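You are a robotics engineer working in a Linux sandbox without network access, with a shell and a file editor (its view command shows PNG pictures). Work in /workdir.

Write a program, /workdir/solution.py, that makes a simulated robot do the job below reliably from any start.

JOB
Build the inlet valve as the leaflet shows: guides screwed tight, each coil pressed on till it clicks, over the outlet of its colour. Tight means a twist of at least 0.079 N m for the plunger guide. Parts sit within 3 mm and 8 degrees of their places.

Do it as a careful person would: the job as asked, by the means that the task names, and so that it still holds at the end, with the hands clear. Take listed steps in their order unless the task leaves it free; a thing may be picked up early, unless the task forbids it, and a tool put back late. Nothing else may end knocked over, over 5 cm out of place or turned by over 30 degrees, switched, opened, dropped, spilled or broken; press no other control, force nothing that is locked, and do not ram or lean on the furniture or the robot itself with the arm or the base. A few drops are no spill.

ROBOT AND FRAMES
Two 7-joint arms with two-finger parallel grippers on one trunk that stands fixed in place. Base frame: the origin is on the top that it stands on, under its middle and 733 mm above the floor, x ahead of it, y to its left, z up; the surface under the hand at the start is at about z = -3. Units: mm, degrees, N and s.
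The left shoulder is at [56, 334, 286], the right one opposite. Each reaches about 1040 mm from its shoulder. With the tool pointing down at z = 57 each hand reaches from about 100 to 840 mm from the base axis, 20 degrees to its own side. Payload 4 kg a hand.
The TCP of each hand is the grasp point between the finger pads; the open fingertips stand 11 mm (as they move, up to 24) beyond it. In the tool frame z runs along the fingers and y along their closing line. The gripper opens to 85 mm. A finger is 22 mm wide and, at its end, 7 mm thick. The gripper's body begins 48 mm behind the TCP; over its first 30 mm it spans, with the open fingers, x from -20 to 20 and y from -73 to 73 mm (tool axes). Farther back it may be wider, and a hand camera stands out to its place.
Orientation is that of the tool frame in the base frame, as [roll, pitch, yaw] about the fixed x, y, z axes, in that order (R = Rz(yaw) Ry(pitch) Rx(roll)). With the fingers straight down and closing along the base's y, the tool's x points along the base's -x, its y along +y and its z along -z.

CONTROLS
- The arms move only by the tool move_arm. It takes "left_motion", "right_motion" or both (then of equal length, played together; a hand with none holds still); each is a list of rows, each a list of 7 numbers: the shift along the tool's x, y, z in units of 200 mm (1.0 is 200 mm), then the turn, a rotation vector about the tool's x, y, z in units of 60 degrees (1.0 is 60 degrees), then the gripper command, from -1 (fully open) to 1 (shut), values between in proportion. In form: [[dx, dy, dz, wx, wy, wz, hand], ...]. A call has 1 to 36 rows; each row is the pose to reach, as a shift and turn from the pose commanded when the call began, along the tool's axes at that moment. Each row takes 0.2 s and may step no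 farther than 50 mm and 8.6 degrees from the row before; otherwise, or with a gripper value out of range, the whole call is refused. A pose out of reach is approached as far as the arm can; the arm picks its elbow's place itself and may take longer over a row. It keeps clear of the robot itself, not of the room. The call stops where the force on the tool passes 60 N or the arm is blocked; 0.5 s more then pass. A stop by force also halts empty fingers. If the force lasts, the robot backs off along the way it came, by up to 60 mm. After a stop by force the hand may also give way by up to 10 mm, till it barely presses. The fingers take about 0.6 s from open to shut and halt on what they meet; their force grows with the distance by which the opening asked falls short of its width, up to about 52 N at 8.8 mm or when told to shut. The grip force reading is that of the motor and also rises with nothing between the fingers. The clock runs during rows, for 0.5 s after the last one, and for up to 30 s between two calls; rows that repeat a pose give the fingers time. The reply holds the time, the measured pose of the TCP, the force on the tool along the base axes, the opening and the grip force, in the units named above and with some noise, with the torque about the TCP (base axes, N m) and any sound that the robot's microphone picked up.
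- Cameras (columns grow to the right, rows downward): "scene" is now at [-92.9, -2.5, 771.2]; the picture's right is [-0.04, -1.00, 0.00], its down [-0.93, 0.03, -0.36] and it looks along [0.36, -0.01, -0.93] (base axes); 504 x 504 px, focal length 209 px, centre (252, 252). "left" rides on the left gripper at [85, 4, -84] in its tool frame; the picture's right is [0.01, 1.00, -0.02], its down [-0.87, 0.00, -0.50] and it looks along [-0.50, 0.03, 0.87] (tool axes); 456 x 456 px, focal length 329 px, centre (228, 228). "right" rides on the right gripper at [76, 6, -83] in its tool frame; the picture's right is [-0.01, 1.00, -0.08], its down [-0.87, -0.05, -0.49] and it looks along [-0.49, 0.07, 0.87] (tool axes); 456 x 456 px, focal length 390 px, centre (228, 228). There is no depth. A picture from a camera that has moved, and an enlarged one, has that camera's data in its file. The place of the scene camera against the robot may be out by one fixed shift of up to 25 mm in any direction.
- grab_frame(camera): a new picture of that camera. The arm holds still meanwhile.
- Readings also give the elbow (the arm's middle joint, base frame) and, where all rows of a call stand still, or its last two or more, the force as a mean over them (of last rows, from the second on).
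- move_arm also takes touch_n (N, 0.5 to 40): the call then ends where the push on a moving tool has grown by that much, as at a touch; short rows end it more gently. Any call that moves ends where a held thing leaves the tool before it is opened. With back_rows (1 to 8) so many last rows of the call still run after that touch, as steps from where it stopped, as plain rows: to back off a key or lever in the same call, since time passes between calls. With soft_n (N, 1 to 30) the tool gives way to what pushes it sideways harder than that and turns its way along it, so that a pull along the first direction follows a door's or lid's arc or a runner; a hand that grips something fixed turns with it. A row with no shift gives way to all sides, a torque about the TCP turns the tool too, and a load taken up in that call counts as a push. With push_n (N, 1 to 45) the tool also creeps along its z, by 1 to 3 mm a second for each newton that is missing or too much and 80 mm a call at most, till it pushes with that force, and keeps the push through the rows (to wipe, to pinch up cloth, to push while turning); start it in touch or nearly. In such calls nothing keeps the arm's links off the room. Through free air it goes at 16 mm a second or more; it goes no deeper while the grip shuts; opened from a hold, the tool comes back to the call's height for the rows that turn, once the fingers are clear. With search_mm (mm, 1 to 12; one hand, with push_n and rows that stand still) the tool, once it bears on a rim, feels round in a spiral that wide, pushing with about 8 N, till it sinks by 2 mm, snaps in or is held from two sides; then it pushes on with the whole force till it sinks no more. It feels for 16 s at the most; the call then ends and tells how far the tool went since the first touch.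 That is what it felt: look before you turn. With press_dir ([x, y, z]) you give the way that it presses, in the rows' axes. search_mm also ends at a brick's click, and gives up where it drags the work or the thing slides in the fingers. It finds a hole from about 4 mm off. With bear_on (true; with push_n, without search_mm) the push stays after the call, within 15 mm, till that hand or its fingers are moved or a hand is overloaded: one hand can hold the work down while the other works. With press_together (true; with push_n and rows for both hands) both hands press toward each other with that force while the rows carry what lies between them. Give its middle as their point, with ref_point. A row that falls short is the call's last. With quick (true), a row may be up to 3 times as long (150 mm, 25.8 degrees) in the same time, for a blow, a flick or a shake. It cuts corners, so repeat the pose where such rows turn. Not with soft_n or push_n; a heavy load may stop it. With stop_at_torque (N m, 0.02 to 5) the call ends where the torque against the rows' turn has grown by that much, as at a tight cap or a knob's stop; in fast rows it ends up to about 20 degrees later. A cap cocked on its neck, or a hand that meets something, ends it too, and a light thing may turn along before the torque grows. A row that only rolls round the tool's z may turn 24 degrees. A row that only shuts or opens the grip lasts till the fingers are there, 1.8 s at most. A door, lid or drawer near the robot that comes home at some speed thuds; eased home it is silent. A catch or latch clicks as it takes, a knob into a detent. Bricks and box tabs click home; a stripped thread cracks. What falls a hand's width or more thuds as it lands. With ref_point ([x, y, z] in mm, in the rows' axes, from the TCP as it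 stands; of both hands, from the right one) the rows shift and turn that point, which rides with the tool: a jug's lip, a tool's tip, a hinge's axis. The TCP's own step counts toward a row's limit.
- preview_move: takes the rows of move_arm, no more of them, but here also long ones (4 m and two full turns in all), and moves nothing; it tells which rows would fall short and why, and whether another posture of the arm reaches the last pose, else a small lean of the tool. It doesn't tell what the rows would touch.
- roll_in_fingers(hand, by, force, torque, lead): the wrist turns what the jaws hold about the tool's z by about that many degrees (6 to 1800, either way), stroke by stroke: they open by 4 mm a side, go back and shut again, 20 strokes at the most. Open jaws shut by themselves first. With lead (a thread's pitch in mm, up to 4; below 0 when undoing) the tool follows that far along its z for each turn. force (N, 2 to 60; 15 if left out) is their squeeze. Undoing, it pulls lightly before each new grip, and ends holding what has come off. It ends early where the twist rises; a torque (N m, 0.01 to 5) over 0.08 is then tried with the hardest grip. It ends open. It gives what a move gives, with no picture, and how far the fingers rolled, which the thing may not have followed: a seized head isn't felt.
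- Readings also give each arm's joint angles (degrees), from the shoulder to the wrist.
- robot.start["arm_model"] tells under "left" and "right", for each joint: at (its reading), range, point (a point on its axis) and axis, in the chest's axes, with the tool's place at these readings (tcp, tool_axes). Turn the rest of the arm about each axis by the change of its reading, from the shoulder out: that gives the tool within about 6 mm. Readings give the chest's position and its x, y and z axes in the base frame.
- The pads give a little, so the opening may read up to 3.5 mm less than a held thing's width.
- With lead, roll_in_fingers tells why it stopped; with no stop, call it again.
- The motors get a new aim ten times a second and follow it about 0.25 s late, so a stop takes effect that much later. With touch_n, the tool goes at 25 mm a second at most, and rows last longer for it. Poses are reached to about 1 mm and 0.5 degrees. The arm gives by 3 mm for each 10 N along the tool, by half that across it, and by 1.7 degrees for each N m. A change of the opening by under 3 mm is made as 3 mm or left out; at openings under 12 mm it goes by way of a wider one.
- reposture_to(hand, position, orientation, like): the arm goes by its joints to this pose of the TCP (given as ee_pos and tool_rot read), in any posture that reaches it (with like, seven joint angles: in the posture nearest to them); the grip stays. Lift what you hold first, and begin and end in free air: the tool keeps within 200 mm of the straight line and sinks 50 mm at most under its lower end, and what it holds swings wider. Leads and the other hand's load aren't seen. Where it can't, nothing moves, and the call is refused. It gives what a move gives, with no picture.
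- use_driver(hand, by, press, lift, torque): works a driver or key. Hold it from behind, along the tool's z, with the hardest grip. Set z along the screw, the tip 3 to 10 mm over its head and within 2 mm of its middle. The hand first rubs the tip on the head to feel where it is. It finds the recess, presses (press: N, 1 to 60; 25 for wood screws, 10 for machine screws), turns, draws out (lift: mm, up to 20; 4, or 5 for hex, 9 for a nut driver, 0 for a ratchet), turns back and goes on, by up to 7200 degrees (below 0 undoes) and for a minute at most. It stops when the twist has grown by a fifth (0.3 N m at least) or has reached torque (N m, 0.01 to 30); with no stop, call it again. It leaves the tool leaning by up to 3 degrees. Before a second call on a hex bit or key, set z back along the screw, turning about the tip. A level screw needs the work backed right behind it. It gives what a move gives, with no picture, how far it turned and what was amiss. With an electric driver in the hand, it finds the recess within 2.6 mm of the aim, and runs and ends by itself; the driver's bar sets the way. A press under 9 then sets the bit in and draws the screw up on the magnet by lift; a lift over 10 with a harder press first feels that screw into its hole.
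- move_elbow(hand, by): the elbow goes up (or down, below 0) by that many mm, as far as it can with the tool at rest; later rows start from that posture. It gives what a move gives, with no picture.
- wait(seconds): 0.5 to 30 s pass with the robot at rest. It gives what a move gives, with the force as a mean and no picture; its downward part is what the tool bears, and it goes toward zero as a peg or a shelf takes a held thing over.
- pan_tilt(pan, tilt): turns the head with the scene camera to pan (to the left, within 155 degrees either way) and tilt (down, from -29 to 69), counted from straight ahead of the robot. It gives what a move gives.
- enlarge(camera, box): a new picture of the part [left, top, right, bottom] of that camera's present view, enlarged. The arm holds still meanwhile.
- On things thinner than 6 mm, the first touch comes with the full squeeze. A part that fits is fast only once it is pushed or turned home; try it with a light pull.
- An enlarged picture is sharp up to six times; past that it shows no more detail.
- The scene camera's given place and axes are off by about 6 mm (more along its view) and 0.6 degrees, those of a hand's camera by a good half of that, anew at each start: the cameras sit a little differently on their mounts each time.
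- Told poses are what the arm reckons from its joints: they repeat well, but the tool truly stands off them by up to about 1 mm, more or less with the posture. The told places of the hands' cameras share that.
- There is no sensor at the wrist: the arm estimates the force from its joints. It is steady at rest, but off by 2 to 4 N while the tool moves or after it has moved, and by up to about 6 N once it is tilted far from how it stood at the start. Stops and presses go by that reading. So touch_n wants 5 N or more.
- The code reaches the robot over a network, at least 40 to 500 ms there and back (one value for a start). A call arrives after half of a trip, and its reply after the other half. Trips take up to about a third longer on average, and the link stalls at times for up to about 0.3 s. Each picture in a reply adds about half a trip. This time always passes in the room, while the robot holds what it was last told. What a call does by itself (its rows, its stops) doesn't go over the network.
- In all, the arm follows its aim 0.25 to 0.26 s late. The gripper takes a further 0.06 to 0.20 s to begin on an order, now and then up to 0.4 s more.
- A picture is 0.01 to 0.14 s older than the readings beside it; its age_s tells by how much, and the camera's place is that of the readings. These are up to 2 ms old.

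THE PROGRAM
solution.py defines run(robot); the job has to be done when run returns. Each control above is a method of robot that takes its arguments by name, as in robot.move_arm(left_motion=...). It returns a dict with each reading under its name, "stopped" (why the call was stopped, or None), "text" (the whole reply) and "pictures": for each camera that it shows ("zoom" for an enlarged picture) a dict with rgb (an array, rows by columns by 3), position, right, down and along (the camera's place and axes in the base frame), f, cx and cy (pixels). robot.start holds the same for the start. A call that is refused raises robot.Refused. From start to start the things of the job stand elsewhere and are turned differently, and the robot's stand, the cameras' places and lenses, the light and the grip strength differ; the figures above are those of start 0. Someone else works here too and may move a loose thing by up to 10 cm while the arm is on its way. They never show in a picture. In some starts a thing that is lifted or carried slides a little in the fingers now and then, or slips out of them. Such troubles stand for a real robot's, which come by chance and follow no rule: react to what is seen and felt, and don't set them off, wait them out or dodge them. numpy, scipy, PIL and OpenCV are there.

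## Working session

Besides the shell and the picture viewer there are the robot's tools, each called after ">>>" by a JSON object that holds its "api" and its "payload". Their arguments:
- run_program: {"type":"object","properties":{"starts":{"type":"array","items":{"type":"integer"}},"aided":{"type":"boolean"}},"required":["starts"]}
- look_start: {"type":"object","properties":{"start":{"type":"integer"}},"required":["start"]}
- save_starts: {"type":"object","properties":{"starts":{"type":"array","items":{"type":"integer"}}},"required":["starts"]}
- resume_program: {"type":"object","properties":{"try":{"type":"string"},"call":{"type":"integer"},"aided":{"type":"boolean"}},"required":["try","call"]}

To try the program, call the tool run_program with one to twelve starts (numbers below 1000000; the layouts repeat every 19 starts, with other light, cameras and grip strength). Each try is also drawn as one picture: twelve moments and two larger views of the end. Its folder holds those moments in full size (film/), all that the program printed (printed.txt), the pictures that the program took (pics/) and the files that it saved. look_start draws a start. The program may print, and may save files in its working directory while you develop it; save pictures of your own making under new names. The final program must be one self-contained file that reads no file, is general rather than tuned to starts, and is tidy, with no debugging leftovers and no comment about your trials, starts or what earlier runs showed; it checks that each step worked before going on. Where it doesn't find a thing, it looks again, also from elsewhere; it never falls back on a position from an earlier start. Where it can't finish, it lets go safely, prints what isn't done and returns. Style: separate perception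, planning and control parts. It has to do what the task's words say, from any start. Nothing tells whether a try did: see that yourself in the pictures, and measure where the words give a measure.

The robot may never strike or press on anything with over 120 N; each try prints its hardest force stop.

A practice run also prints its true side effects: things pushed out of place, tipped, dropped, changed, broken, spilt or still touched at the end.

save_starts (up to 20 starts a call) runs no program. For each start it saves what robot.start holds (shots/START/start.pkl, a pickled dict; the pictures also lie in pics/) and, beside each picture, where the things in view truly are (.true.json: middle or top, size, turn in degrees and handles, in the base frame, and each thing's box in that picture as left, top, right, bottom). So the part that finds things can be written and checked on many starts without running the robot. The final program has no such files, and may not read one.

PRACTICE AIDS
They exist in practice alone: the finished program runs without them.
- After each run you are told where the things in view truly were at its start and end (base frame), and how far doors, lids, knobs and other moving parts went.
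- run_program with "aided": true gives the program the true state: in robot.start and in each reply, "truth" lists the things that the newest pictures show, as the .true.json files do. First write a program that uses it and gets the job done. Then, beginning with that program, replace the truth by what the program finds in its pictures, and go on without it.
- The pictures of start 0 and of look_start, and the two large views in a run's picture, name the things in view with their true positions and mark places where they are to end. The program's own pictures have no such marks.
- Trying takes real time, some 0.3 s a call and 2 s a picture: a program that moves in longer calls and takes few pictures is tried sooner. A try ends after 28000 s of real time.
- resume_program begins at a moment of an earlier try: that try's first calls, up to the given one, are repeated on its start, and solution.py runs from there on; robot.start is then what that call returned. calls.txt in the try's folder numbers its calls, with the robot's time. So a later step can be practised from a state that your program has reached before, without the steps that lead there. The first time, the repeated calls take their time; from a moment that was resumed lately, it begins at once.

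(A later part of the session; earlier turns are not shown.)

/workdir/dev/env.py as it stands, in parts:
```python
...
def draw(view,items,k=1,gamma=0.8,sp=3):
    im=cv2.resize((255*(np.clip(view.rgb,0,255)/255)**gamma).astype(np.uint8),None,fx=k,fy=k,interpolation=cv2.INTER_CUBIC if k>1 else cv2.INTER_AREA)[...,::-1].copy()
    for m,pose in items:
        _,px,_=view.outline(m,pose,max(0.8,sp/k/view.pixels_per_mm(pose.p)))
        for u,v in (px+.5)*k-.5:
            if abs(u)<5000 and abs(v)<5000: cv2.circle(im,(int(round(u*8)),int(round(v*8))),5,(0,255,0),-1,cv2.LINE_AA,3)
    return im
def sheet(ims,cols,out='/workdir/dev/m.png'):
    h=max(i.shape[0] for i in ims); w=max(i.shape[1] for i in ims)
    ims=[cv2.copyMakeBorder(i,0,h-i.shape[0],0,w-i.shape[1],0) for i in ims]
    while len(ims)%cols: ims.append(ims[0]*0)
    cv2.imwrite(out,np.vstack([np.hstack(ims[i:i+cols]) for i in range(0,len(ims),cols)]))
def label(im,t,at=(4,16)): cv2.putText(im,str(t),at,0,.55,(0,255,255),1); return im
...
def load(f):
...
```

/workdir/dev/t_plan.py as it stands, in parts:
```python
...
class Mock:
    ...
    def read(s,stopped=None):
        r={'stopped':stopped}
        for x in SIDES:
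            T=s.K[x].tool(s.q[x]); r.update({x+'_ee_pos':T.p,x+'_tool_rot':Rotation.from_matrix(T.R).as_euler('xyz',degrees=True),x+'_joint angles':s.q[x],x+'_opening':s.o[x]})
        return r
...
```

```bash
cd /workdir && grep -v -E "route|\] go |near " runs/025_start0/log.txt | sed -n 8,150p | cut -c1-170
```

```text
[92 154s/99] colours ('red', 'blue', 'green') scene error [-7.18  3.59 -9.52] [-0.19  0.28  0.12] rack [390.12 223.97  -3.28] leaflet [597.95 -86.04  -3.78]
[93 166s/103] ===== diaphragm over the red outlet
[97 167s/106] found p(388,178)1.13 cb(275,-85)0.72 d(309,77)1.09 d(306,2)1.10 d016_find
[97 167s/106] rest diaphragm 0.82 d [-0.74  0.32  0.  ] rot [-0.03  0.02 -0.  ] d017_rest
[104 179s/111] took right diaphragm o 10.0 gf 13.8 grip [ 0.11 -0.64  7.68]
[111 184s/116] held diaphragm 0.78 d [-1.9   0.04  4.44] rot [ 0.09  4.41 -0.  ] d018_held
[111 184s/116] valve d [-0.29  0.08  0.  ] rot [ 0.   -0.   -0.01]
[114 190s/120]   move_arm r  [380.5, 41.9, 78.7] F [0.3, -3.0, 1.8] o 10.0 touch  []
[116 190s/121] held diaphragm 0.83 d [-0.21 -0.18 -0.08] rot [-0.05  0.39  0.01] d019_held
[116 190s/121] let go at [ 1.23 51.83 46.11]
[120 193s/123] seat diaphragm 0.91 d [-0.48  0.84  1.74] rot [ 9.91  7.52 -0.82] d020_seat
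[120 193s/123] !!!!! diaphragm over the red outlet: the part does not sit as it should
[120 193s/123] ===== diaphragm over the red outlet
[125 197s/128] found g/103(470,163)0.67 cg(504,-16)0.72 d(308,77)1.05 d021_find
[125 197s/128] rest diaphragm 0.73 d [-0.47  0.24  0.11] rot [0.27 0.27 0.01] d022_rest
[132 209s/133] took right diaphragm o 8.8 gf 26.4 grip [-0.26  0.37  7.69]
[139 216s/139] held diaphragm 0.70 d [-0.01  0.19 -0.06] rot [-0.14 -0.46 -0.  ] d023_held
[139 216s/139] valve d [-0.34  0.12  0.  ] rot [ 0. -0. -0.]
[142 222s/142]   move_arm r  [384.2, 39.6, 77.8] F [-1.1, 0.1, 0.6] o 8.8 touch  []
[143 232s/150]   move_arm r {'push_n': 8.0, 'search_mm': 3.0} [383.0, 37.9, 74.4] F [-1.7, -0.3, 2.4] o 8.8 stopped in row 5 (right hand): it sank and bears again, or is 
[145 232s/151] held diaphragm 0.80 d [5.72 0.72 2.7 ] rot [ 0.43 26.6  -0.1 ] d024_held
[145 232s/151] let go at [-5.86 53.24 43.38]
[149 236s/154] seat diaphragm 0.81 d [-0.05 -0.02  0.26] rot [ 0.74 -0.02  0.  ] d025_seat
[149 236s/154] ===== diaphragm over the blue outlet
[154 241s/158] found d(396,-134)1.09 p(401,-61)0.43 p(400,-71)0.46 d026_find
[154 241s/158] rest diaphragm 0.86 d [-0.17 -0.16  0.01] rot [-0.1   0.05 -0.  ] d027_rest
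[161 251s/162] took right diaphragm o 9.6 gf 15.5 grip [ 0.23 -0.06  7.57]
[168 257s/168] held diaphragm 0.72 d [-0.08  0.21  0.01] rot [ 0.06  0.16 -0.  ] d028_held
[168 257s/168] valve d [-0.21 -0.    0.  ] rot [ 0.   -0.   -0.01]
[171 264s/172]   move_arm r  [382.0, -11.2, 74.2] F [-0.4, -0.9, 0.0] o 9.6 touch  []
[173 264s/173] held diaphragm 0.76 d [-1.46  0.11  3.23] rot [ 0.01  2.96 -0.  ] d029_held
[173 264s/173] let go at [ 0.36 -1.01 42.58]
[177 267s/175] seat diaphragm 0.92 d [-0.01 -0.   -1.66] rot [-0.06 -0.3  -0.  ] d030_seat
[177 267s/175] ===== diaphragm over the green outlet
[182 272s/179] found p(389,223)1.13 d(309,76)1.10 d031_find
[182 272s/179] rest diaphragm 0.86 d [-0.29  0.12  0.01] rot [-0.04 -0.01 -0.  ] d032_rest
[189 283s/183] took right diaphragm o 9.2 gf 15.6 grip [-0.03 -0.05  8.27]
[196 290s/190] held diaphragm 0.73 d [-0.17 -0.26 -0.11] rot [-0.12 -0.03  0.  ] d033_held
[196 290s/190] valve d [-0.09  0.02  0.  ] rot [ 0.   -0.   -0.01]
[199 296s/194]   move_arm r  [380.4, -63.1, 75.1] F [1.3, -2.5, 2.0] o 9.2 touch  []
[201 296s/195] held diaphragm 0.73 d [-0.21 -0.07 -0.02] rot [-0.25  0.3   0.  ] d034_held
[201 296s/195] let go at [ -0.17 -52.02  46.14]
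[205 299s/197] seat diaphragm 0.92 d [-0.02 -0.02 -0.98] rot [ 0.25 -0.21 -0.  ] d035_seat
[205 299s/197] ===== plunger over the red outlet
[214 316s/207] found p(391,268)1.17 p(388,179)1.12 p(389,223)1.11 g/103(471,164)0.73 p/90(498,390)0.52 p/90(477,384)0.43 p/90(468,409)0.44 g/90(476,406)0.36 d036_find
[214 316s/207] rest plunger 0.82 d [-0.03  0.48 -0.01] rot [ 0.37 -0.07 -0.  ] d037_rest
[221 328s/212] took left plunger o 6.0 gf 22.8 grip [ 0.24  0.12 15.47]
[230 338s/220] held plunger 0.88 d [0.38 0.04 0.21] rot [ 0.38  0.46 -0.  ] d038_held
[230 338s/220] valve d [0.02 0.14 0.  ] rot [ 0. -0.  0.]
[235 344s/225] held plunger 0.75 d [-0.13 -0.36 -0.06] rot [-0.55  0.44  0.  ] d039_held
[235 344s/225] let go at [-0.09 50.96 51.71]
[239 348s/227] seat plunger 0.80 d [-6.01 -0.41  2.73] rot [ 1.03  9.97 -0.59] d040_seat
[239 348s/227] !!!!! plunger over the red outlet: the part does not sit as it should
[239 348s/227] ===== plunger over the red outlet
[244 351s/231] found p(389,223)1.20 p(388,178)1.19 g/103(471,162)0.64 cg(504,-15)0.76 d041_find
[244 351s/231] rest plunger 0.53 d [ 0.72  0.51 -0.13] rot [-0.24 -0.13  0.04] d042_rest
[251 362s/236] took left plunger o 6.0 gf 50.6 grip [ 0.2   0.57 15.81]
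[258 368s/242] held plunger 0.75 d [-3.07 -0.49 -0.75] rot [ 1.15 -9.29  0.1 ] d043_held
[258 368s/242] valve d [-0.2  -0.08  0.  ] rot [ 0. -0. -0.]
[261 374s/247]   move_arm l  [388.0, 40.8, 90.1] F [0.3, -0.6, 1.1] o 6.0 touch  []
[262 382s/256]   move_arm l {'push_n': 8.0, 'search_mm': 3.0} [387.1, 43.2, 88.7] F [0.8, -0.4, 0.2] o 6.0 stopped in row 5 (left hand): it sank and bears again, or is he
[264 382s/258] held plunger 0.88 d [-0.74 -0.25  0.01] rot [ 0.38 -0.1   0.06] d044_held
[264 382s/258] let go at [-0.16 53.41 52.42]
[268 385s/260] seat plunger 0.94 d [-1.12  0.46  2.2 ] rot [ 0.06 -0.07  0.  ] d045_seat
[268 385s/260] !!!!! plunger over the red outlet: the part does not sit as it should
[268 385s/260] ===== plunger over the red outlet
[273 389s/265] found p(388,178)1.21 p(389,223)1.20 p(380,150)1.03 g/103(474,164)0.59 cg(503,-15)0.69 cb/90(283,-88)0.53 d046_find
[273 389s/265] rest plunger 0.79 d [-0.21  0.27 -0.01] rot [-0.14  0.02 -0.  ] d047_rest
[280 401s/271] took left plunger o 6.0 gf 21.2 grip [-0.56  0.05 15.25]
[287 406s/276] held plunger 0.86 d [0.98 0.56 0.12] rot [-0.56 -0.61 -0.  ] d048_held
[287 406s/276] valve d [-0.19 -0.16 -0.  ] rot [ 0.   -0.01 -0.01]
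[290 411s/281]   move_arm l  [385.2, 40.0, 94.1] F [-1.0, -0.8, -1.2] o 6.0 touch  []
[291 417s/286]   move_arm l {'push_n': 8.0, 'search_mm': 3.0} [386.2, 40.4, 80.1] F [-0.4, -1.4, 4.4] o 6.0 stopped in row 5 (left hand): it sank and bears again, or is h
[293 417s/287] held plunger 0.80 d [-0.78  0.11  0.01] rot [ 0.32 -0.16  0.  ] d049_held
[293 417s/287] let go at [ 1.82 52.22 43.55]
[297 419s/289] seat plunger 0.44 d [-4.72 -1.74  2.99] rot [-9.78  1.48  0.96] d050_seat
[302 424s/293] seat plunger 0.39 d [ 0.01  0.01 -0.51] rot [ 0.02 -0.05 -0.  ] d051_seat
[306 428s/297] seat plunger 0.43 d [ 0.01  0.01 -0.42] rot [ 0.03 -0.06 -0.  ] d052_seat
[306 428s/297] ===== plunger over the blue outlet
[312 435s/302] found p(389,179)1.04 p(390,223)0.97 g/103(471,164)0.92 d053_find
[312 435s/302] rest plunger 0.79 d [-0.4  -0.23  0.  ] rot [-0.05 -0.02 -0.  ] d054_rest
[319 445s/307] took left plunger o 6.0 gf 50.4 grip [-0.58 -0.15 14.83]
[326 453s/314] held plunger 0.76 d [ 0.22 -0.12  0.01] rot [ 1.   0.6 -0. ] d055_held
[326 453s/314] valve d [ 0.26 -0.06 -0.  ] rot [-0.   -0.01 -0.  ]
[329 458s/317]   move_arm l  [383.1, -10.7, 94.5] F [0.6, -0.3, 0.8] o 6.0 touch  []
[330 461s/320]   move_arm l {'push_n': 8.0, 'search_mm': 3.0} [383.3, -9.8, 87.5] F [1.2, 0.8, 1.2] o 6.0 stopped in row 5 (left hand): it sank and bears again, or is hel
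[332 461s/321] held plunger 0.86 d [-0.76  0.27  0.04] rot [-0.02 -0.24 -0.  ] d056_held
[332 461s/321] let go at [-0.36  0.03 51.48]
[336 463s/324] seat plunger 0.84 d [ 0.04 -0.08  0.28] rot [-0.63 -0.32  0.  ] d057_seat
[336 463s/324] ===== plunger over the green outlet
[341 468s/327] found p(390,224)1.03 g/103(471,164)0.90 d058_find
[341 468s/327] rest plunger 0.89 d [ 0.07 -0.33  0.  ] rot [-0.15 -0.23 -0.  ] d059_rest
[348 478s/333] took left plunger o 6.4 gf 22.5 grip [-0.45  0.31 15.63]
[355 486s/340] held plunger 0.86 d [ 0.27 -0.05  0.03] rot [ 0.46  0.61 -0.  ] d060_held
[355 486s/340] valve d [ 0.16  0.01 -0.  ] rot [ 0. -0.  0.]
[360 493s/346] held plunger 0.90 d [-0.7  -0.01  0.04] rot [ 0.3  -0.14 -0.  ] d061_held
[360 493s/346] let go at [ -0.38 -52.7   51.45]
[364 496s/348] seat plunger 0.83 d [ 0.06 -0.12  0.42] rot [-0.76 -0.37 -0.  ] d062_seat
[364 496s/348] ===== guide over the red outlet
[369 501s/353] found g/103(470,399)0.97 d063_find
[369 501s/353] rest guide 0.83 d [ 0.6  -0.73  0.32] rot [-0.37 -0.37  0.57] d064_rest
[376 512s/358] took left guide o 26.8 gf 41.0 grip [-7.14 -0.31 -9.24]
[385 530s/378] held guide 0.91 d [-0.13  0.47  0.74] rot [0.   0.35 0.12] d065_held
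[399 549s/394] took right guide o 14.0 gf 46.1 grip [-0.16  0.26 26.83]
[399 549s/394] let go at [ 16.63  11.82 173.  ]
[408 563s/408] held guide 0.75 d [-0.22 -0.4   0.13] rot [ 0.4  -0.42  0.  ] d066_held
[408 563s/408] valve d [-0.05  0.28  0.  ] rot [-0.   -0.01 -0.02]
[413 573s/418] held guide 0.75 d [0.74 0.47 0.2 ] rot [-0.4   0.57 -0.  ] d067_held
[413 573s/418] let go at [ 0.86 52.8  46.45]
[416 634s/463]   roll_in_fingers r  [384.0, 40.6, 88.8] F [-0.2, -1.7, 0.4] o 21.2 the twist at the wrist rose to the torque asked for {'fingers rolled': 707.0, 'strokes'
[419 635s/466] seat guide 0.80 d [-0.03 -0.06 -0.23] rot [-0.29  0.29  0.  ] d068_seat
[419 635s/466] ===== guide over the blue outlet
[424 639s/471] found g/103(471,162)0.98 p/90(551,229)0.54 d/103(546,246)0.41 p(557,222)0.39 p/90(403,35)0.37 d069_find
[424 639s/471] rest guide 0.83 d [-0.71 -0.46  0.18] rot [-0.44 -0.25 -3.65] d070_rest
[431 651s/476] took right guide o 26.8 gf 41.8 grip [ 7.53  0.33 -9.42]
[438 658s/485] held guide 0.91 d [-0.64 -0.42  0.77] rot [ 0.  -0.5 -0.3] d071_held
[452 676s/502] took left guide o 14.0 gf 45.5 grip [ 0.12  0.38 26.06]
[452 676s/502] let go at [ 17.2   12.88 172.28]
[461 690s/517] held guide 0.88 d [ 0.22 -0.51  0.35] rot [0.01 0.07 0.  ] d072_held
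[461 690s/517] valve d [ 0.23 -0.11 -0.  ] rot [ 0.   -0.01  0.01]
[466 700s/527] held guide 0.79 d [-0.52  0.    0.28] rot [ 0.1  -0.11 -0.  ] d073_held
[466 700s/527] let go at [ 0.2   0.07 45.72]
[469 770s/584]   roll_in_fingers l  [382.7, -10.5, 88.2] F [-0.6, 0.0, 0.5] o 22.0 the twist at the wrist rose to the torque asked for {'fingers rolled': 725.0, 'strokes'
[472 772s/587] seat guide 0.90 d [-0.08 -0.   -0.58] rot [-0.02  0.02  0.  ] d074_seat
[472 772s/587] ===== guide over the green outlet
[477 776s/590] found g/103(547,244)0.83 d075_find
[477 776s/591] rest guide 0.87 d [-1.92 -1.88  0.12] rot [-0.25 -0.25 -7.42] d076_rest
[484 786s/596] took left guide o 26.8 gf 41.4 grip [ 5.89 -0.31 -8.15]
[491 795s/606] held guide 0.94 d [-0.81  0.61  0.04] rot [ 0.   -0.16  0.  ] d077_held
[505 814s/621] took right guide o 14.4 gf 37.5 grip [-0.22 -0.02 25.96]
[505 814s/621] let go at [ 17.82  11.17 173.17]
[514 829s/635] held guide 0.80 d [-0.18 -0.09  0.27] rot [-0.03 -0.22 -0.  ] d078_held
[514 829s/635] valve d [-0.02 -0.11  0.  ] rot [ 0.    0.   -0.01]
[519 839s/644] held guide 0.76 d [1.37 0.5  0.07] rot [-0.8   1.17 -0.  ] d079_held
[519 839s/644] let go at [ -0.49 -50.94  46.02]
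[522 900s/684]   roll_in_fingers r  [381.0, -63.4, 89.6] F [-1.1, -1.6, 1.0] o 22.0 the twist at the wrist rose to the torque asked for {'fingers rolled': 709.0, 'strokes
[525 901s/686] seat guide 0.78 d [-0.01 -0.07 -0.49] rot [0.04 0.03 0.  ] d080_seat
[525 901s/686] ===== coil over the red outlet
[536 924s/698] found cr(205,-183)0.97 d081_find
[536 924s/698] rest coil 0.91 d [ 0.11 -0.12  0.02] rot [-1.04 -0.1  -4.58] d082_rest
[543 935s/702] took left coil o 30.0 gf 45.3 grip [-0.37  0.72  9.61]
[550 942s/708] held coil 0.87 d [ 1.17 -0.65  0.26] rot [0.27 0.85 0.31] d083_held
[550 942s/709] valve d [ 0.04 -0.02 -0.  ] rot [0. 0. 0.]
```

```bash
cd /workdir && cat > dev/show.py <<'E'
"""show.py run cols k [-n] nums...: last view of each dump with (or -n without) overlay"""
exec(open('/workdir/dev/env.py').read())
run,cols,k=sys.argv[1],int(sys.argv[2]),float(sys.argv[3]); ims=[]; ov=True; allv=False
for a in sys.argv[4:]:
    if a=='-n': ov=False; continue
    if a=='-o': ov=True; continue
    if a=='-a': allv=not allv; continue
    if '_' in a: run=a; continue
    f=glob.glob(f'/workdir/runs/{run}/d{int(a):03d}_*.pkl')[0]; d=load(f)
    for v in (d['views'] if allv else d['views'][-1:]):
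        kk=k*456/v.size[0]
        ims.append(label(draw(v,d.get('items',[]) if ov else [],kk,gamma=0.6,sp=6),os.path.basename(f)[:-4]))
sheet(ims,cols)
E
python3 dev/show.py 025_start0 4 0.85 18 19 20 22 23 24 25 29 30 34 35 -n 20
```

```text
(no output)
```

View /workdir/dev/m.png

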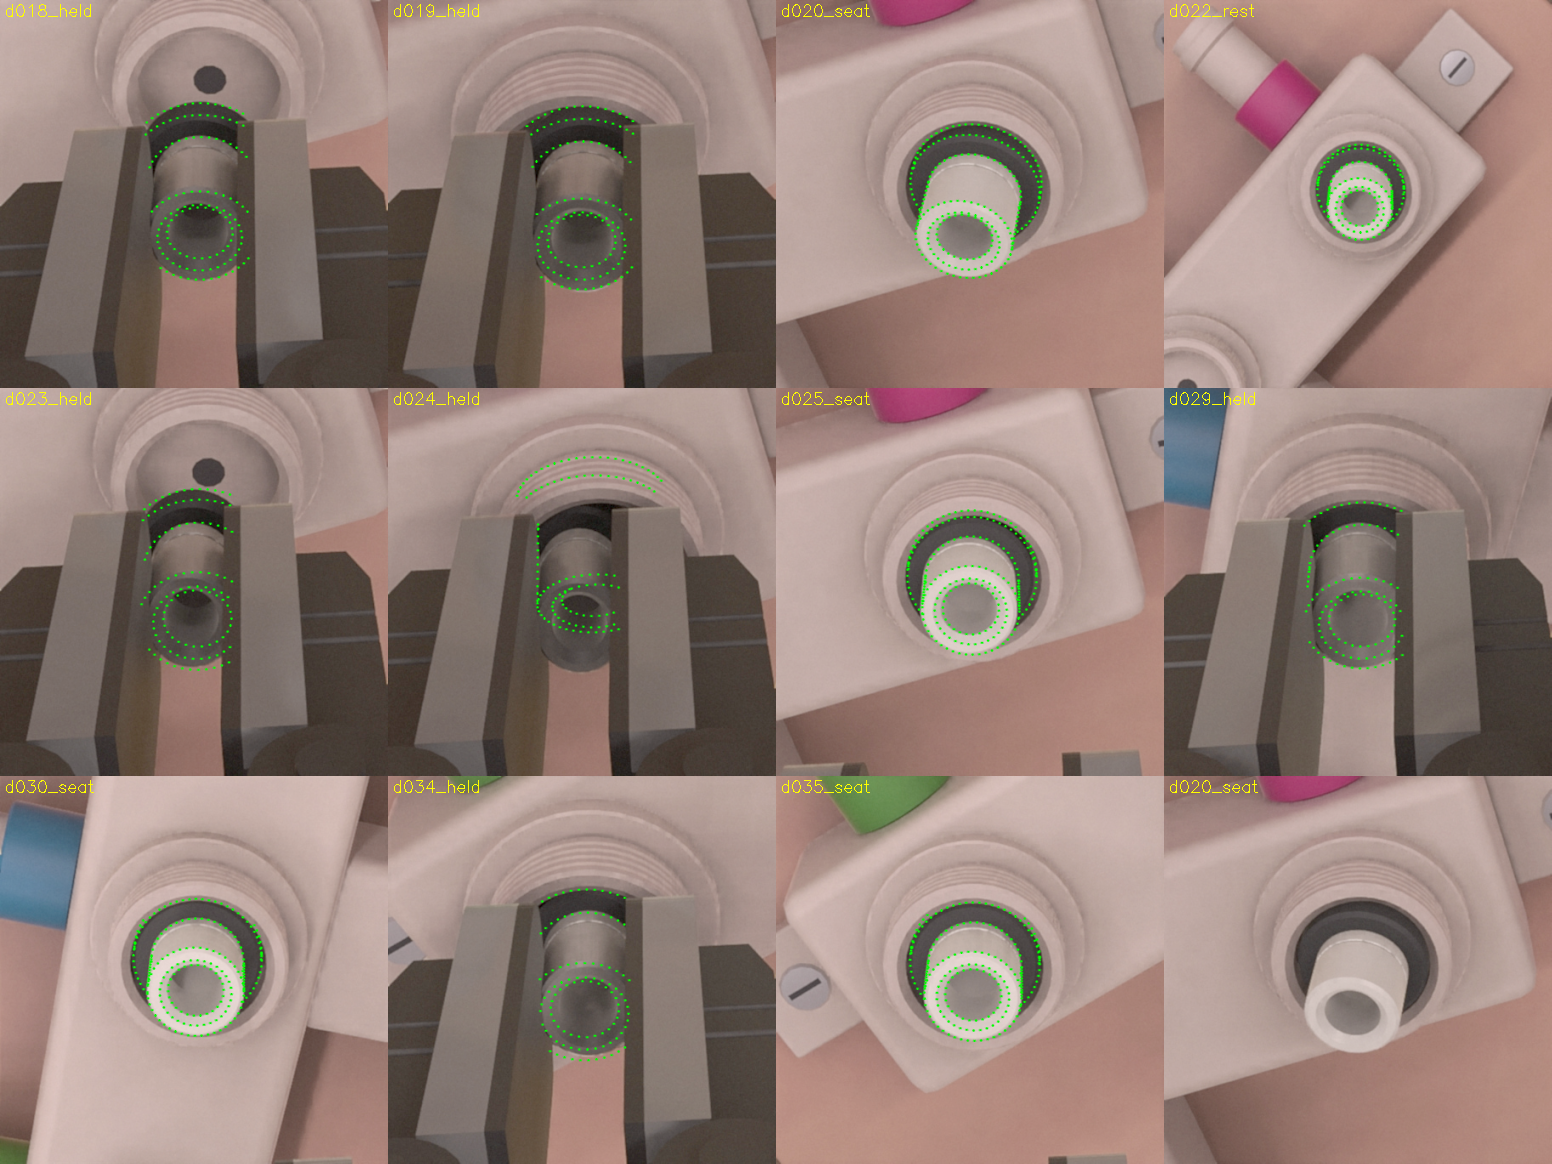

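```bash
cd /workdir && python3 dev/show.py 025_start0 4 0.85 38 39 40 42 43 44 45 48 49 50 52 57
```

```text
(no output)
```

View /workdir/dev/m.png

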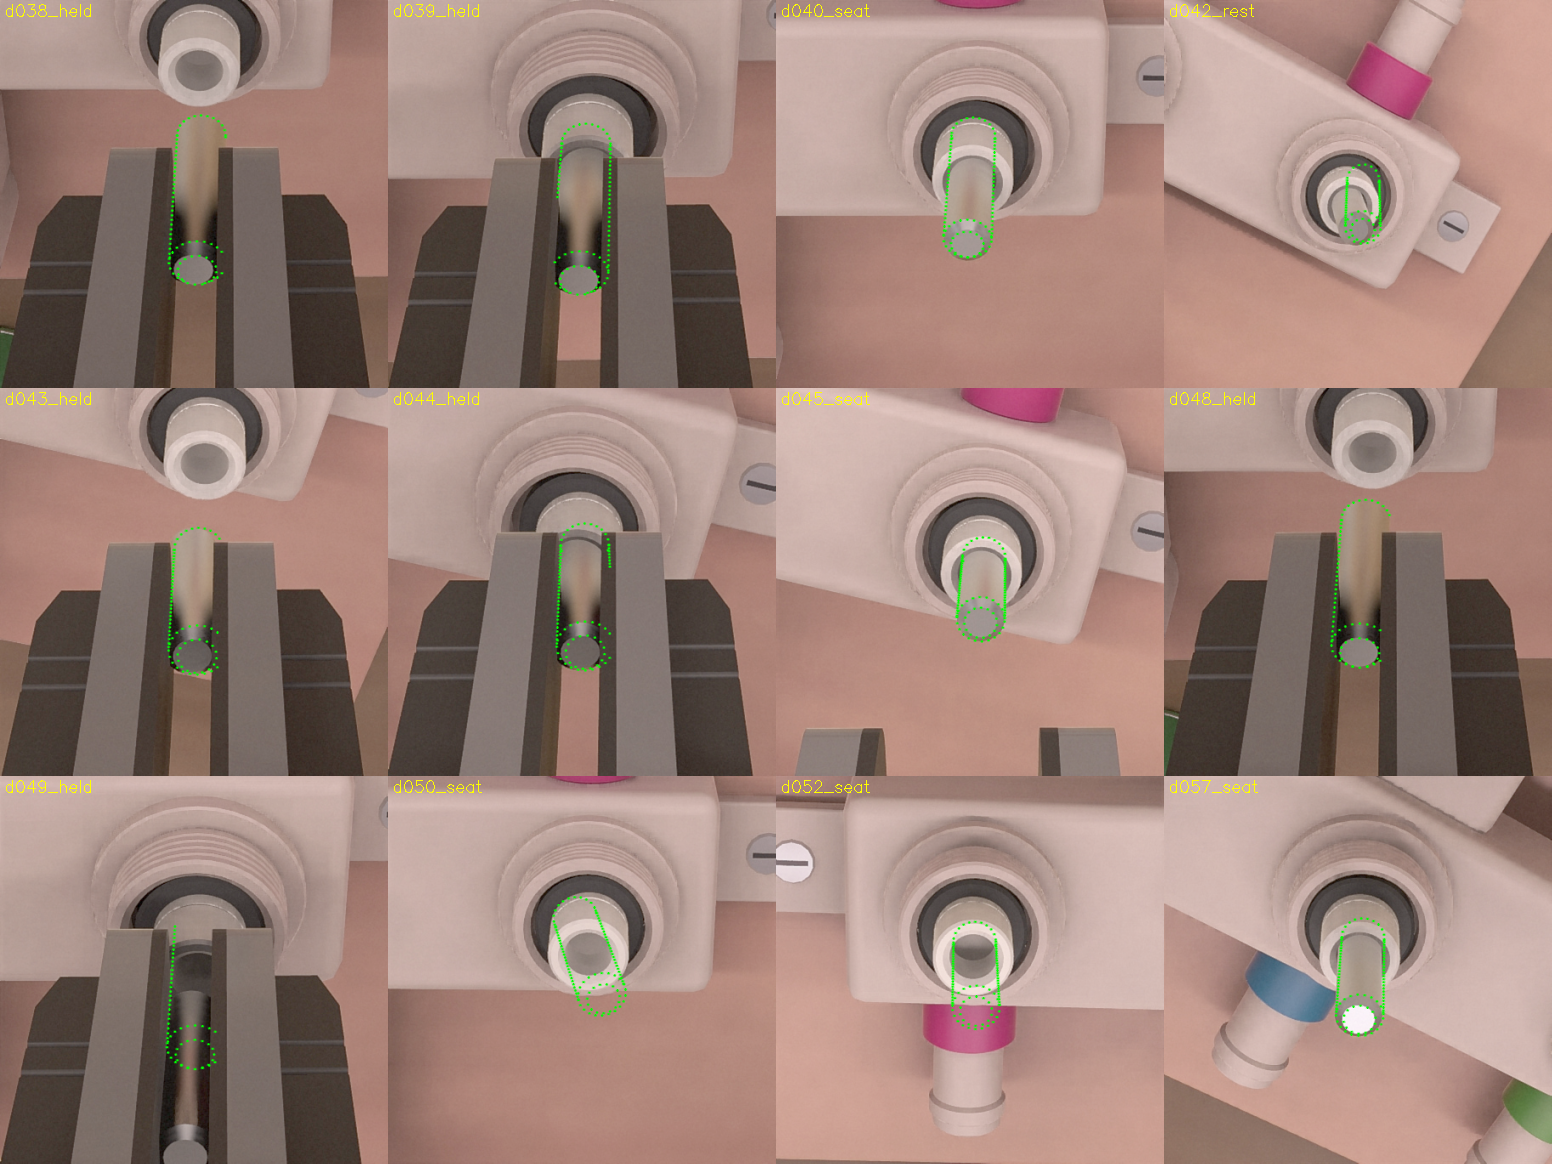

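```bash
cd /workdir && grep -v -E "route|\] go |near |valve d" runs/025_start2/log.txt | sed -n '/^\[26[0-9]/,/^\[62[0-9]/p' | cut -c1-190
```

```text
[264 378s/267] took left diaphragm o 12.8 gf 9.9 grip [ 6.    0.27 -5.63]
[273 389s/277] held diaphragm 0.75 d [0.31 0.53 0.19] rot [ 0.   -0.38 -0.43] d040_held
[286 405s/291] took right diaphragm o 8.4 gf 17.3 grip [-0.4  -0.08  8.05]
[286 405s/291] let go at [ 84.87  45.75 175.5 ]
[295 421s/308] held diaphragm 0.76 d [-1.39  0.3   1.83] rot [ 0.15 -0.68  0.  ] d041_held
[300 427s/313] held diaphragm 0.78 d [ 0.05 -0.13  0.06] rot [-0.1 -0.1 -0. ] d042_held
[300 427s/313] let go at [-0.5   0.49 44.23]
[304 429s/315] seat diaphragm 0.91 d [-0.01  0.01 -1.56] rot [-0.83  0.41 -0.  ] d043_seat
[304 429s/315] ===== diaphragm over the green outlet
[312 451s/333] found p(345,200)1.13 p(338,136)1.00 p(342,156)0.87 d/180(461,181)0.71 d(366,74)0.92 p/90(331,-6)0.41 p/90(336,22)0.38 d044_find
[312 451s/333] rest diaphragm 0.89 d [-0.42  0.07  0.01] rot [-0.1   0.05 -0.  ] d045_rest
[319 468s/348] let go at [ 40.51 113.47   0.01]
[320 469s/348] !!!!! diaphragm over the green outlet: the grip on the diaphragm failed
[321 471s/349] ===== diaphragm over the green outlet
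[326 479s/362] found p(345,200)1.07 p(338,136)1.06 p(342,156)0.91 d/180(461,181)0.69 d(367,74)0.93 p/90(331,-7)0.39 d/103(471,177)0.46 p/90(336,21)0.37 d046_find
[326 479s/362] rest diaphragm 0.88 d [-0.22  0.17  0.01] rot [-0.02  0.03 -0.  ] d047_rest
[333 496s/376] took left diaphragm o 8.4 gf 16.6 grip [-9.56  1.14  5.43]
[339 507s/385]   move_arm l  [454.7, 104.2, 21.6] F [2.0, -1.1, 1.8] o 8.4 touch  []
[339 507s/385] let go at [120.76 142.05  -0.25]
[346 514s/391] found p(337,137)1.17 p(345,200)1.08 g/103(473,174)0.93 d(451,90)1.11 p(339,28)0.40 d048_find
[346 514s/391] rest diaphragm 0.87 d [-0.03  0.26 -0.01] rot [0.07 0.   0.  ] d049_rest
[353 526s/397] let go at [121.84 142.08  -0.01]
[354 527s/398] !!!!! diaphragm over the green outlet: the grip on the diaphragm failed
[355 529s/399] ===== diaphragm over the green outlet
[360 531s/403] found p(351,245)1.14 p(345,201)1.13 p(338,137)1.04 g/103(474,174)0.90 d(451,90)1.11 p/90(590,197)0.62 p/90(582,184)0.51 d050_find
[360 531s/403] rest diaphragm 0.87 d [-0.37 -0.28 -0.  ] rot [0.08 0.06 0.  ] d051_rest
[367 543s/409] took left diaphragm o 8.8 gf 14.7 grip [-0.05  0.1   7.58]
[374 549s/416] held diaphragm 0.74 d [ 0.01 -0.24 -0.02] rot [-0.08  0.55 -0.  ] d052_held
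[379 554s/421] held diaphragm 0.80 d [ 0.19 -0.11  0.04] rot [ 0.12  0.47 -0.  ] d053_held
[379 554s/421] let go at [  0.27 -52.09  45.98]
[383 557s/424] seat diaphragm 0.91 d [ 0.02 -0.05  0.03] rot [ 0.31  0.07 -0.  ] d054_seat
[383 557s/424] ===== plunger over the red outlet
[394 580s/437] found p(351,245)1.14 p(344,201)1.04 p(336,137)0.97 d/103(462,181)0.76 p/90(490,157)0.64 p/90(491,178)0.53 p/90(486,167)0.47 d055_find
[394 580s/437] rest plunger 0.78 d [-0.15  0.08 -0.01] rot [-0.59  0.42  0.  ] d056_rest
[401 590s/442] took right plunger o 6.0 gf 69.6 grip [-0.41 -0.02 15.19]
[408 595s/448] held plunger 0.73 d [-1.1  -0.04 -0.13] rot [-1.08  1.37  0.01] d057_held
[411 602s/453]   move_arm r  [318.3, 22.0, 84.8] F [-0.1, -1.3, 1.1] o 6.0 touch  []
[413 602s/454] held plunger 0.80 d [ 0.53 -0.29 -0.06] rot [-0.07  0.52 -0.  ] d058_held
[413 602s/454] let go at [ 0.34 52.38 51.8 ]
[417 604s/457] seat plunger 0.91 d [ 0.53 -0.54  3.04] rot [-4.17  0.58  0.  ] d059_seat
[417 604s/457] !!!!! plunger over the red outlet: the part does not sit as it should
[417 604s/457] ===== plunger over the red outlet
[422 607s/460] found d(407,-110)0.64 p(332,-7)0.40 d060_find
[422 607s/461] rest plunger 0.76 d [ 0.33  0.08 -0.01] rot [ 0.03 -0.26  0.02] d061_rest
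[429 617s/465] took right plunger o 6.0 gf 78.2 grip [-0.   -0.33 15.1 ]
[436 622s/470] held plunger 0.79 d [1.98 0.04 0.07] rot [-1.01  2.22  0.01] d062_held
[439 627s/474]   move_arm r  [318.7, 20.2, 88.1] F [1.4, -1.1, 3.0] o 6.0 touch  []
[440 644s/492]   move_arm r {'push_n': 8.0, 'search_mm': 3.0} [316.7, 21.4, 84.8] F [1.1, -2.4, 10.5] o 6.0  {'the right tool went since the first touch': [-1.6, 1.6, -2.5]} []
[442 644s/493] held plunger 0.77 d [-1.24  0.17 -0.13] rot [-0.14  0.75 -0.  ] d063_held
[442 644s/493] let go at [-0.68 52.68 51.7 ]
[446 648s/496] seat plunger 0.94 d [-0.29 -0.71  2.91] rot [-3.62 -0.83  0.  ] d064_seat
[446 648s/496] !!!!! plunger over the red outlet: the part does not sit as it should
[446 648s/496] ===== plunger over the red outlet
[451 651s/499] found p/90(399,-120)0.60 d/103(409,-111)0.63 d065_find
[451 651s/499] rest plunger 0.85 d [-0.13  0.2  -0.02] rot [ 0.17  0.44 -0.03] d066_rest
[458 660s/504] took right plunger o 6.0 gf 78.5 grip [-0.22  0.1  14.73]
[465 665s/510] held plunger 0.75 d [ 9.57 -0.37  1.01] rot [-0.8  23.5   0.17] d067_held
[468 672s/515]   move_arm r  [316.1, 26.7, 86.8] F [-0.4, 0.3, 0.5] o 6.0 touch  []
[470 672s/516] held plunger 0.73 d [-1.32  0.15  0.24] rot [-0.31  4.84  0.15] d068_held
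[470 672s/516] let go at [ 0.2  50.31 52.9 ]
[474 674s/518] seat plunger 0.60 d [0.11 1.1  4.9 ] rot [16.78 -0.71 -0.2 ] d069_seat
[474 674s/518] !!!!! plunger over the red outlet: the part does not sit as it should
[474 674s/518] ===== plunger over the red outlet
[479 679s/525] found p(338,137)1.03 p/90(332,-9)0.45 p/90(323,-62)0.44 p(320,-84)0.38 d070_find
[479 679s/525] rest plunger 0.49 d [-0.12  0.21  0.06] rot [-0.51  0.08  0.02] d071_rest
[483 684s/529] found p(354,265)1.16 p(337,138)1.07 p(352,248)1.00 d(462,182)0.75 p/90(484,167)0.61 d072_find
[483 684s/529] rest plunger 0.72 d [ 0.05 -0.06 -0.01] rot [-0.12 -0.09 -0.  ] d073_rest
[487 686s/533] found p(337,138)1.04 p(344,202)1.00 d(462,181)0.74 p/90(489,152)0.54 p/90(490,174)0.46 p/90(485,164)0.47 d074_find
[487 686s/533] rest plunger 0.70 d [-0.05  0.06  0.  ] rot [ 0.06  0.16 -0.  ] d075_rest
[491 690s/537] found p(354,264)1.12 p(351,247)1.08 p(344,201)1.05 d(462,180)0.74 p(336,136)0.56 d076_find
[491 690s/537] rest plunger 0.80 d [ 0.47  0.1  -0.01] rot [ 0.03 -0.51 -0.  ] d077_rest
[498 700s/542] took right plunger o 6.0 gf 78.3 grip [ 0.14 -0.61 15.86]
[505 706s/547] held plunger 0.83 d [-0.34  0.48 -0.02] rot [-1.    1.65  0.01] d078_held
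[510 712s/553] held plunger 0.79 d [ 0.06 -0.   -0.2 ] rot [ 0.09  1.22 -0.01] d079_held
[510 712s/553] let go at [ 0.03 52.74 50.83]
[514 714s/555] seat plunger 0.78 d [-0.06 -0.05 -1.9 ] rot [-0.34  0.51  0.  ] d080_seat
[514 714s/555] ===== plunger over the blue outlet
[519 718s/559] found p(337,138)1.17 d/103(462,180)0.73 g/103(493,173)0.51 d081_find
[519 718s/560] rest plunger 0.88 d [ 0.04 -0.04 -0.  ] rot [-0.01 -0.15 -0.  ] d082_rest
[523 721s/562] found p(347,200)0.99 p(340,158)0.88 p(336,136)0.48 d083_find
[523 721s/563] rest plunger 0.67 d [-5.97 -4.03 -2.29] rot [-8.65 13.3  -0.08] d084_rest
[527 723s/565] found p(337,137)0.95 d085_find
[527 723s/565] rest plunger 0.81 d [-0.02 -0.07 -0.  ] rot [-0.11 -0.36 -0.  ] d086_rest
[531 726s/568] found p(343,156)0.89 p/90(336,10)0.35 d087_find
[531 726s/568] rest plunger 0.80 d [-7.34 -0.11 -0.11] rot [-0.14 17.36 -0.08] d088_rest
[535 728s/571] found p(338,136)1.02 d089_find
[535 728s/571] rest plunger 0.70 d [ 0.05  0.09 -0.  ] rot [-0.05 -0.05 -0.  ] d090_rest
[539 731s/574] found p(338,137)0.93 p(348,200)0.89 d091_find
[539 731s/574] rest plunger 0.78 d [-0.53 -0.06 -0.01] rot [ 0.23  0.17 -0.  ] d092_rest
[546 740s/578] took right plunger o 6.0 gf 78.0 grip [-0.12 -0.54 15.06]
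[553 746s/584] held plunger 0.83 d [-0.4   0.24  0.01] rot [-0.88  1.12 -0.  ] d093_held
[556 752s/589]   move_arm r  [309.6, -30.8, 84.3] F [1.6, -0.4, -0.3] o 6.0 touch  []
[558 752s/590] held plunger 0.80 d [-0.12 -0.13 -0.02] rot [ 0.11  0.09 -0.  ] d094_held
[558 752s/590] let go at [-0.55 -0.03 51.21]
[562 754s/593] seat plunger 0.88 d [ 0.01 -0.   -1.  ] rot [-0.05 -0.24  0.  ] d095_seat
[562 754s/593] ===== plunger over the green outlet
[567 758s/597] found p(355,264)1.17 d(463,180)0.76 p/90(488,155)0.59 d/103(479,173)0.49 d096_find
[567 758s/597] rest plunger 0.87 d [-0.2  -0.02  0.  ] rot [-0.05  0.35 -0.  ] d097_rest
[571 761s/601] found d(462,180)0.73 p/90(489,148)0.55 p/90(494,174)0.48 d/103(480,163)0.43 d098_find
[575 766s/608] found g/103(474,173)0.93 d(581,185)0.76 d/103(595,177)0.56 p/90(376,51)0.39 p(598,164)0.54 d/103(359,210)0.55 d099_find
[593 781s/626] found p(330,129)0.89 g/103(591,180)0.91 cg(267,-323)0.98 g/103(473,174)0.89 cb(177,-236)1.00 g/103(413,-126)1.07 cr(73,-75)1.02 s(370,-232)1.02 g/103(801,116)0.48 d(801,112)0.
[600 800s/635] found p/90(467,184)0.62 d101_find
[600 800s/635] rest plunger 0.36 d [ 0.29 -0.45 -0.05] rot [-0.   -0.21 -1.42] d102_rest
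[617 811s/652] found p(330,129)0.94 g/103(591,180)0.92 cg(267,-323)0.97 g/103(473,174)0.89 cb(177,-236)0.99 g/103(413,-126)1.07 cr(73,-75)1.02 s(370,-232)1.02 g/103(801,116)0.48 d(801,112)0.
[624 830s/659] found d/103(462,181)0.63 d104_find
```

```bash
cd /workdir && grep -n -B6 -A2 "slipped" runs/025_start2/log.txt | cut -c1-220; python3 dev/show.py 025_start2 4 0.85 57 59 62 67 68 69 -a 84 88 -a 73 85
```

```text
88-[180 251s/157] go left [386. 344.  26.] tilt 0 yaw 150 cost 0.0/0.5 open 25.4 q [ -3  17   0 123   0  40  33]
89-[185 253s/159] found p(344,200)1.16 p(351,245)1.12 p(365,267)0.93 d(385,343)1.11 d029_find
90-[185 253s/159] rest diaphragm 0.90 d [-0.16  0.15 -0.  ] rot [-0.08  0.    0.  ] d030_rest
91-[185 253s/159] go left [386. 344.  26.] tilt 0 yaw 150 cost 0.0/0.5 open 25.4 q [ -3  17   0 123   0  40  33]
92-[192 263s/163] took left diaphragm o 8.4 gf 15.6 grip [-0.31  0.09  7.88]
93-[194 266s/165] go left [309. -32.  72.] tilt 0 yaw 51 cost 0.0/2.2 open 19.4 q [ 55  29   0 103   0  48  74]
94:[196 270s/169] !!!!! diaphragm over the blue outlet: the diaphragm slipped out of the fingers
95-[197 272s/170]    route left 2
96-[212 279s/187] found p(351,245)1.14 p(337,137)1.13 p(345,200)1.11 g/103(591,180)0.91 cg(267,-323)0.98 g/103(473,174)0.88 cb(177,-236)1.00 g/103(413,-126)1.07 cr(73,-75)1.02 s(370,-232)1.02 d(366,75)0.99 g/103(801,116)
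```

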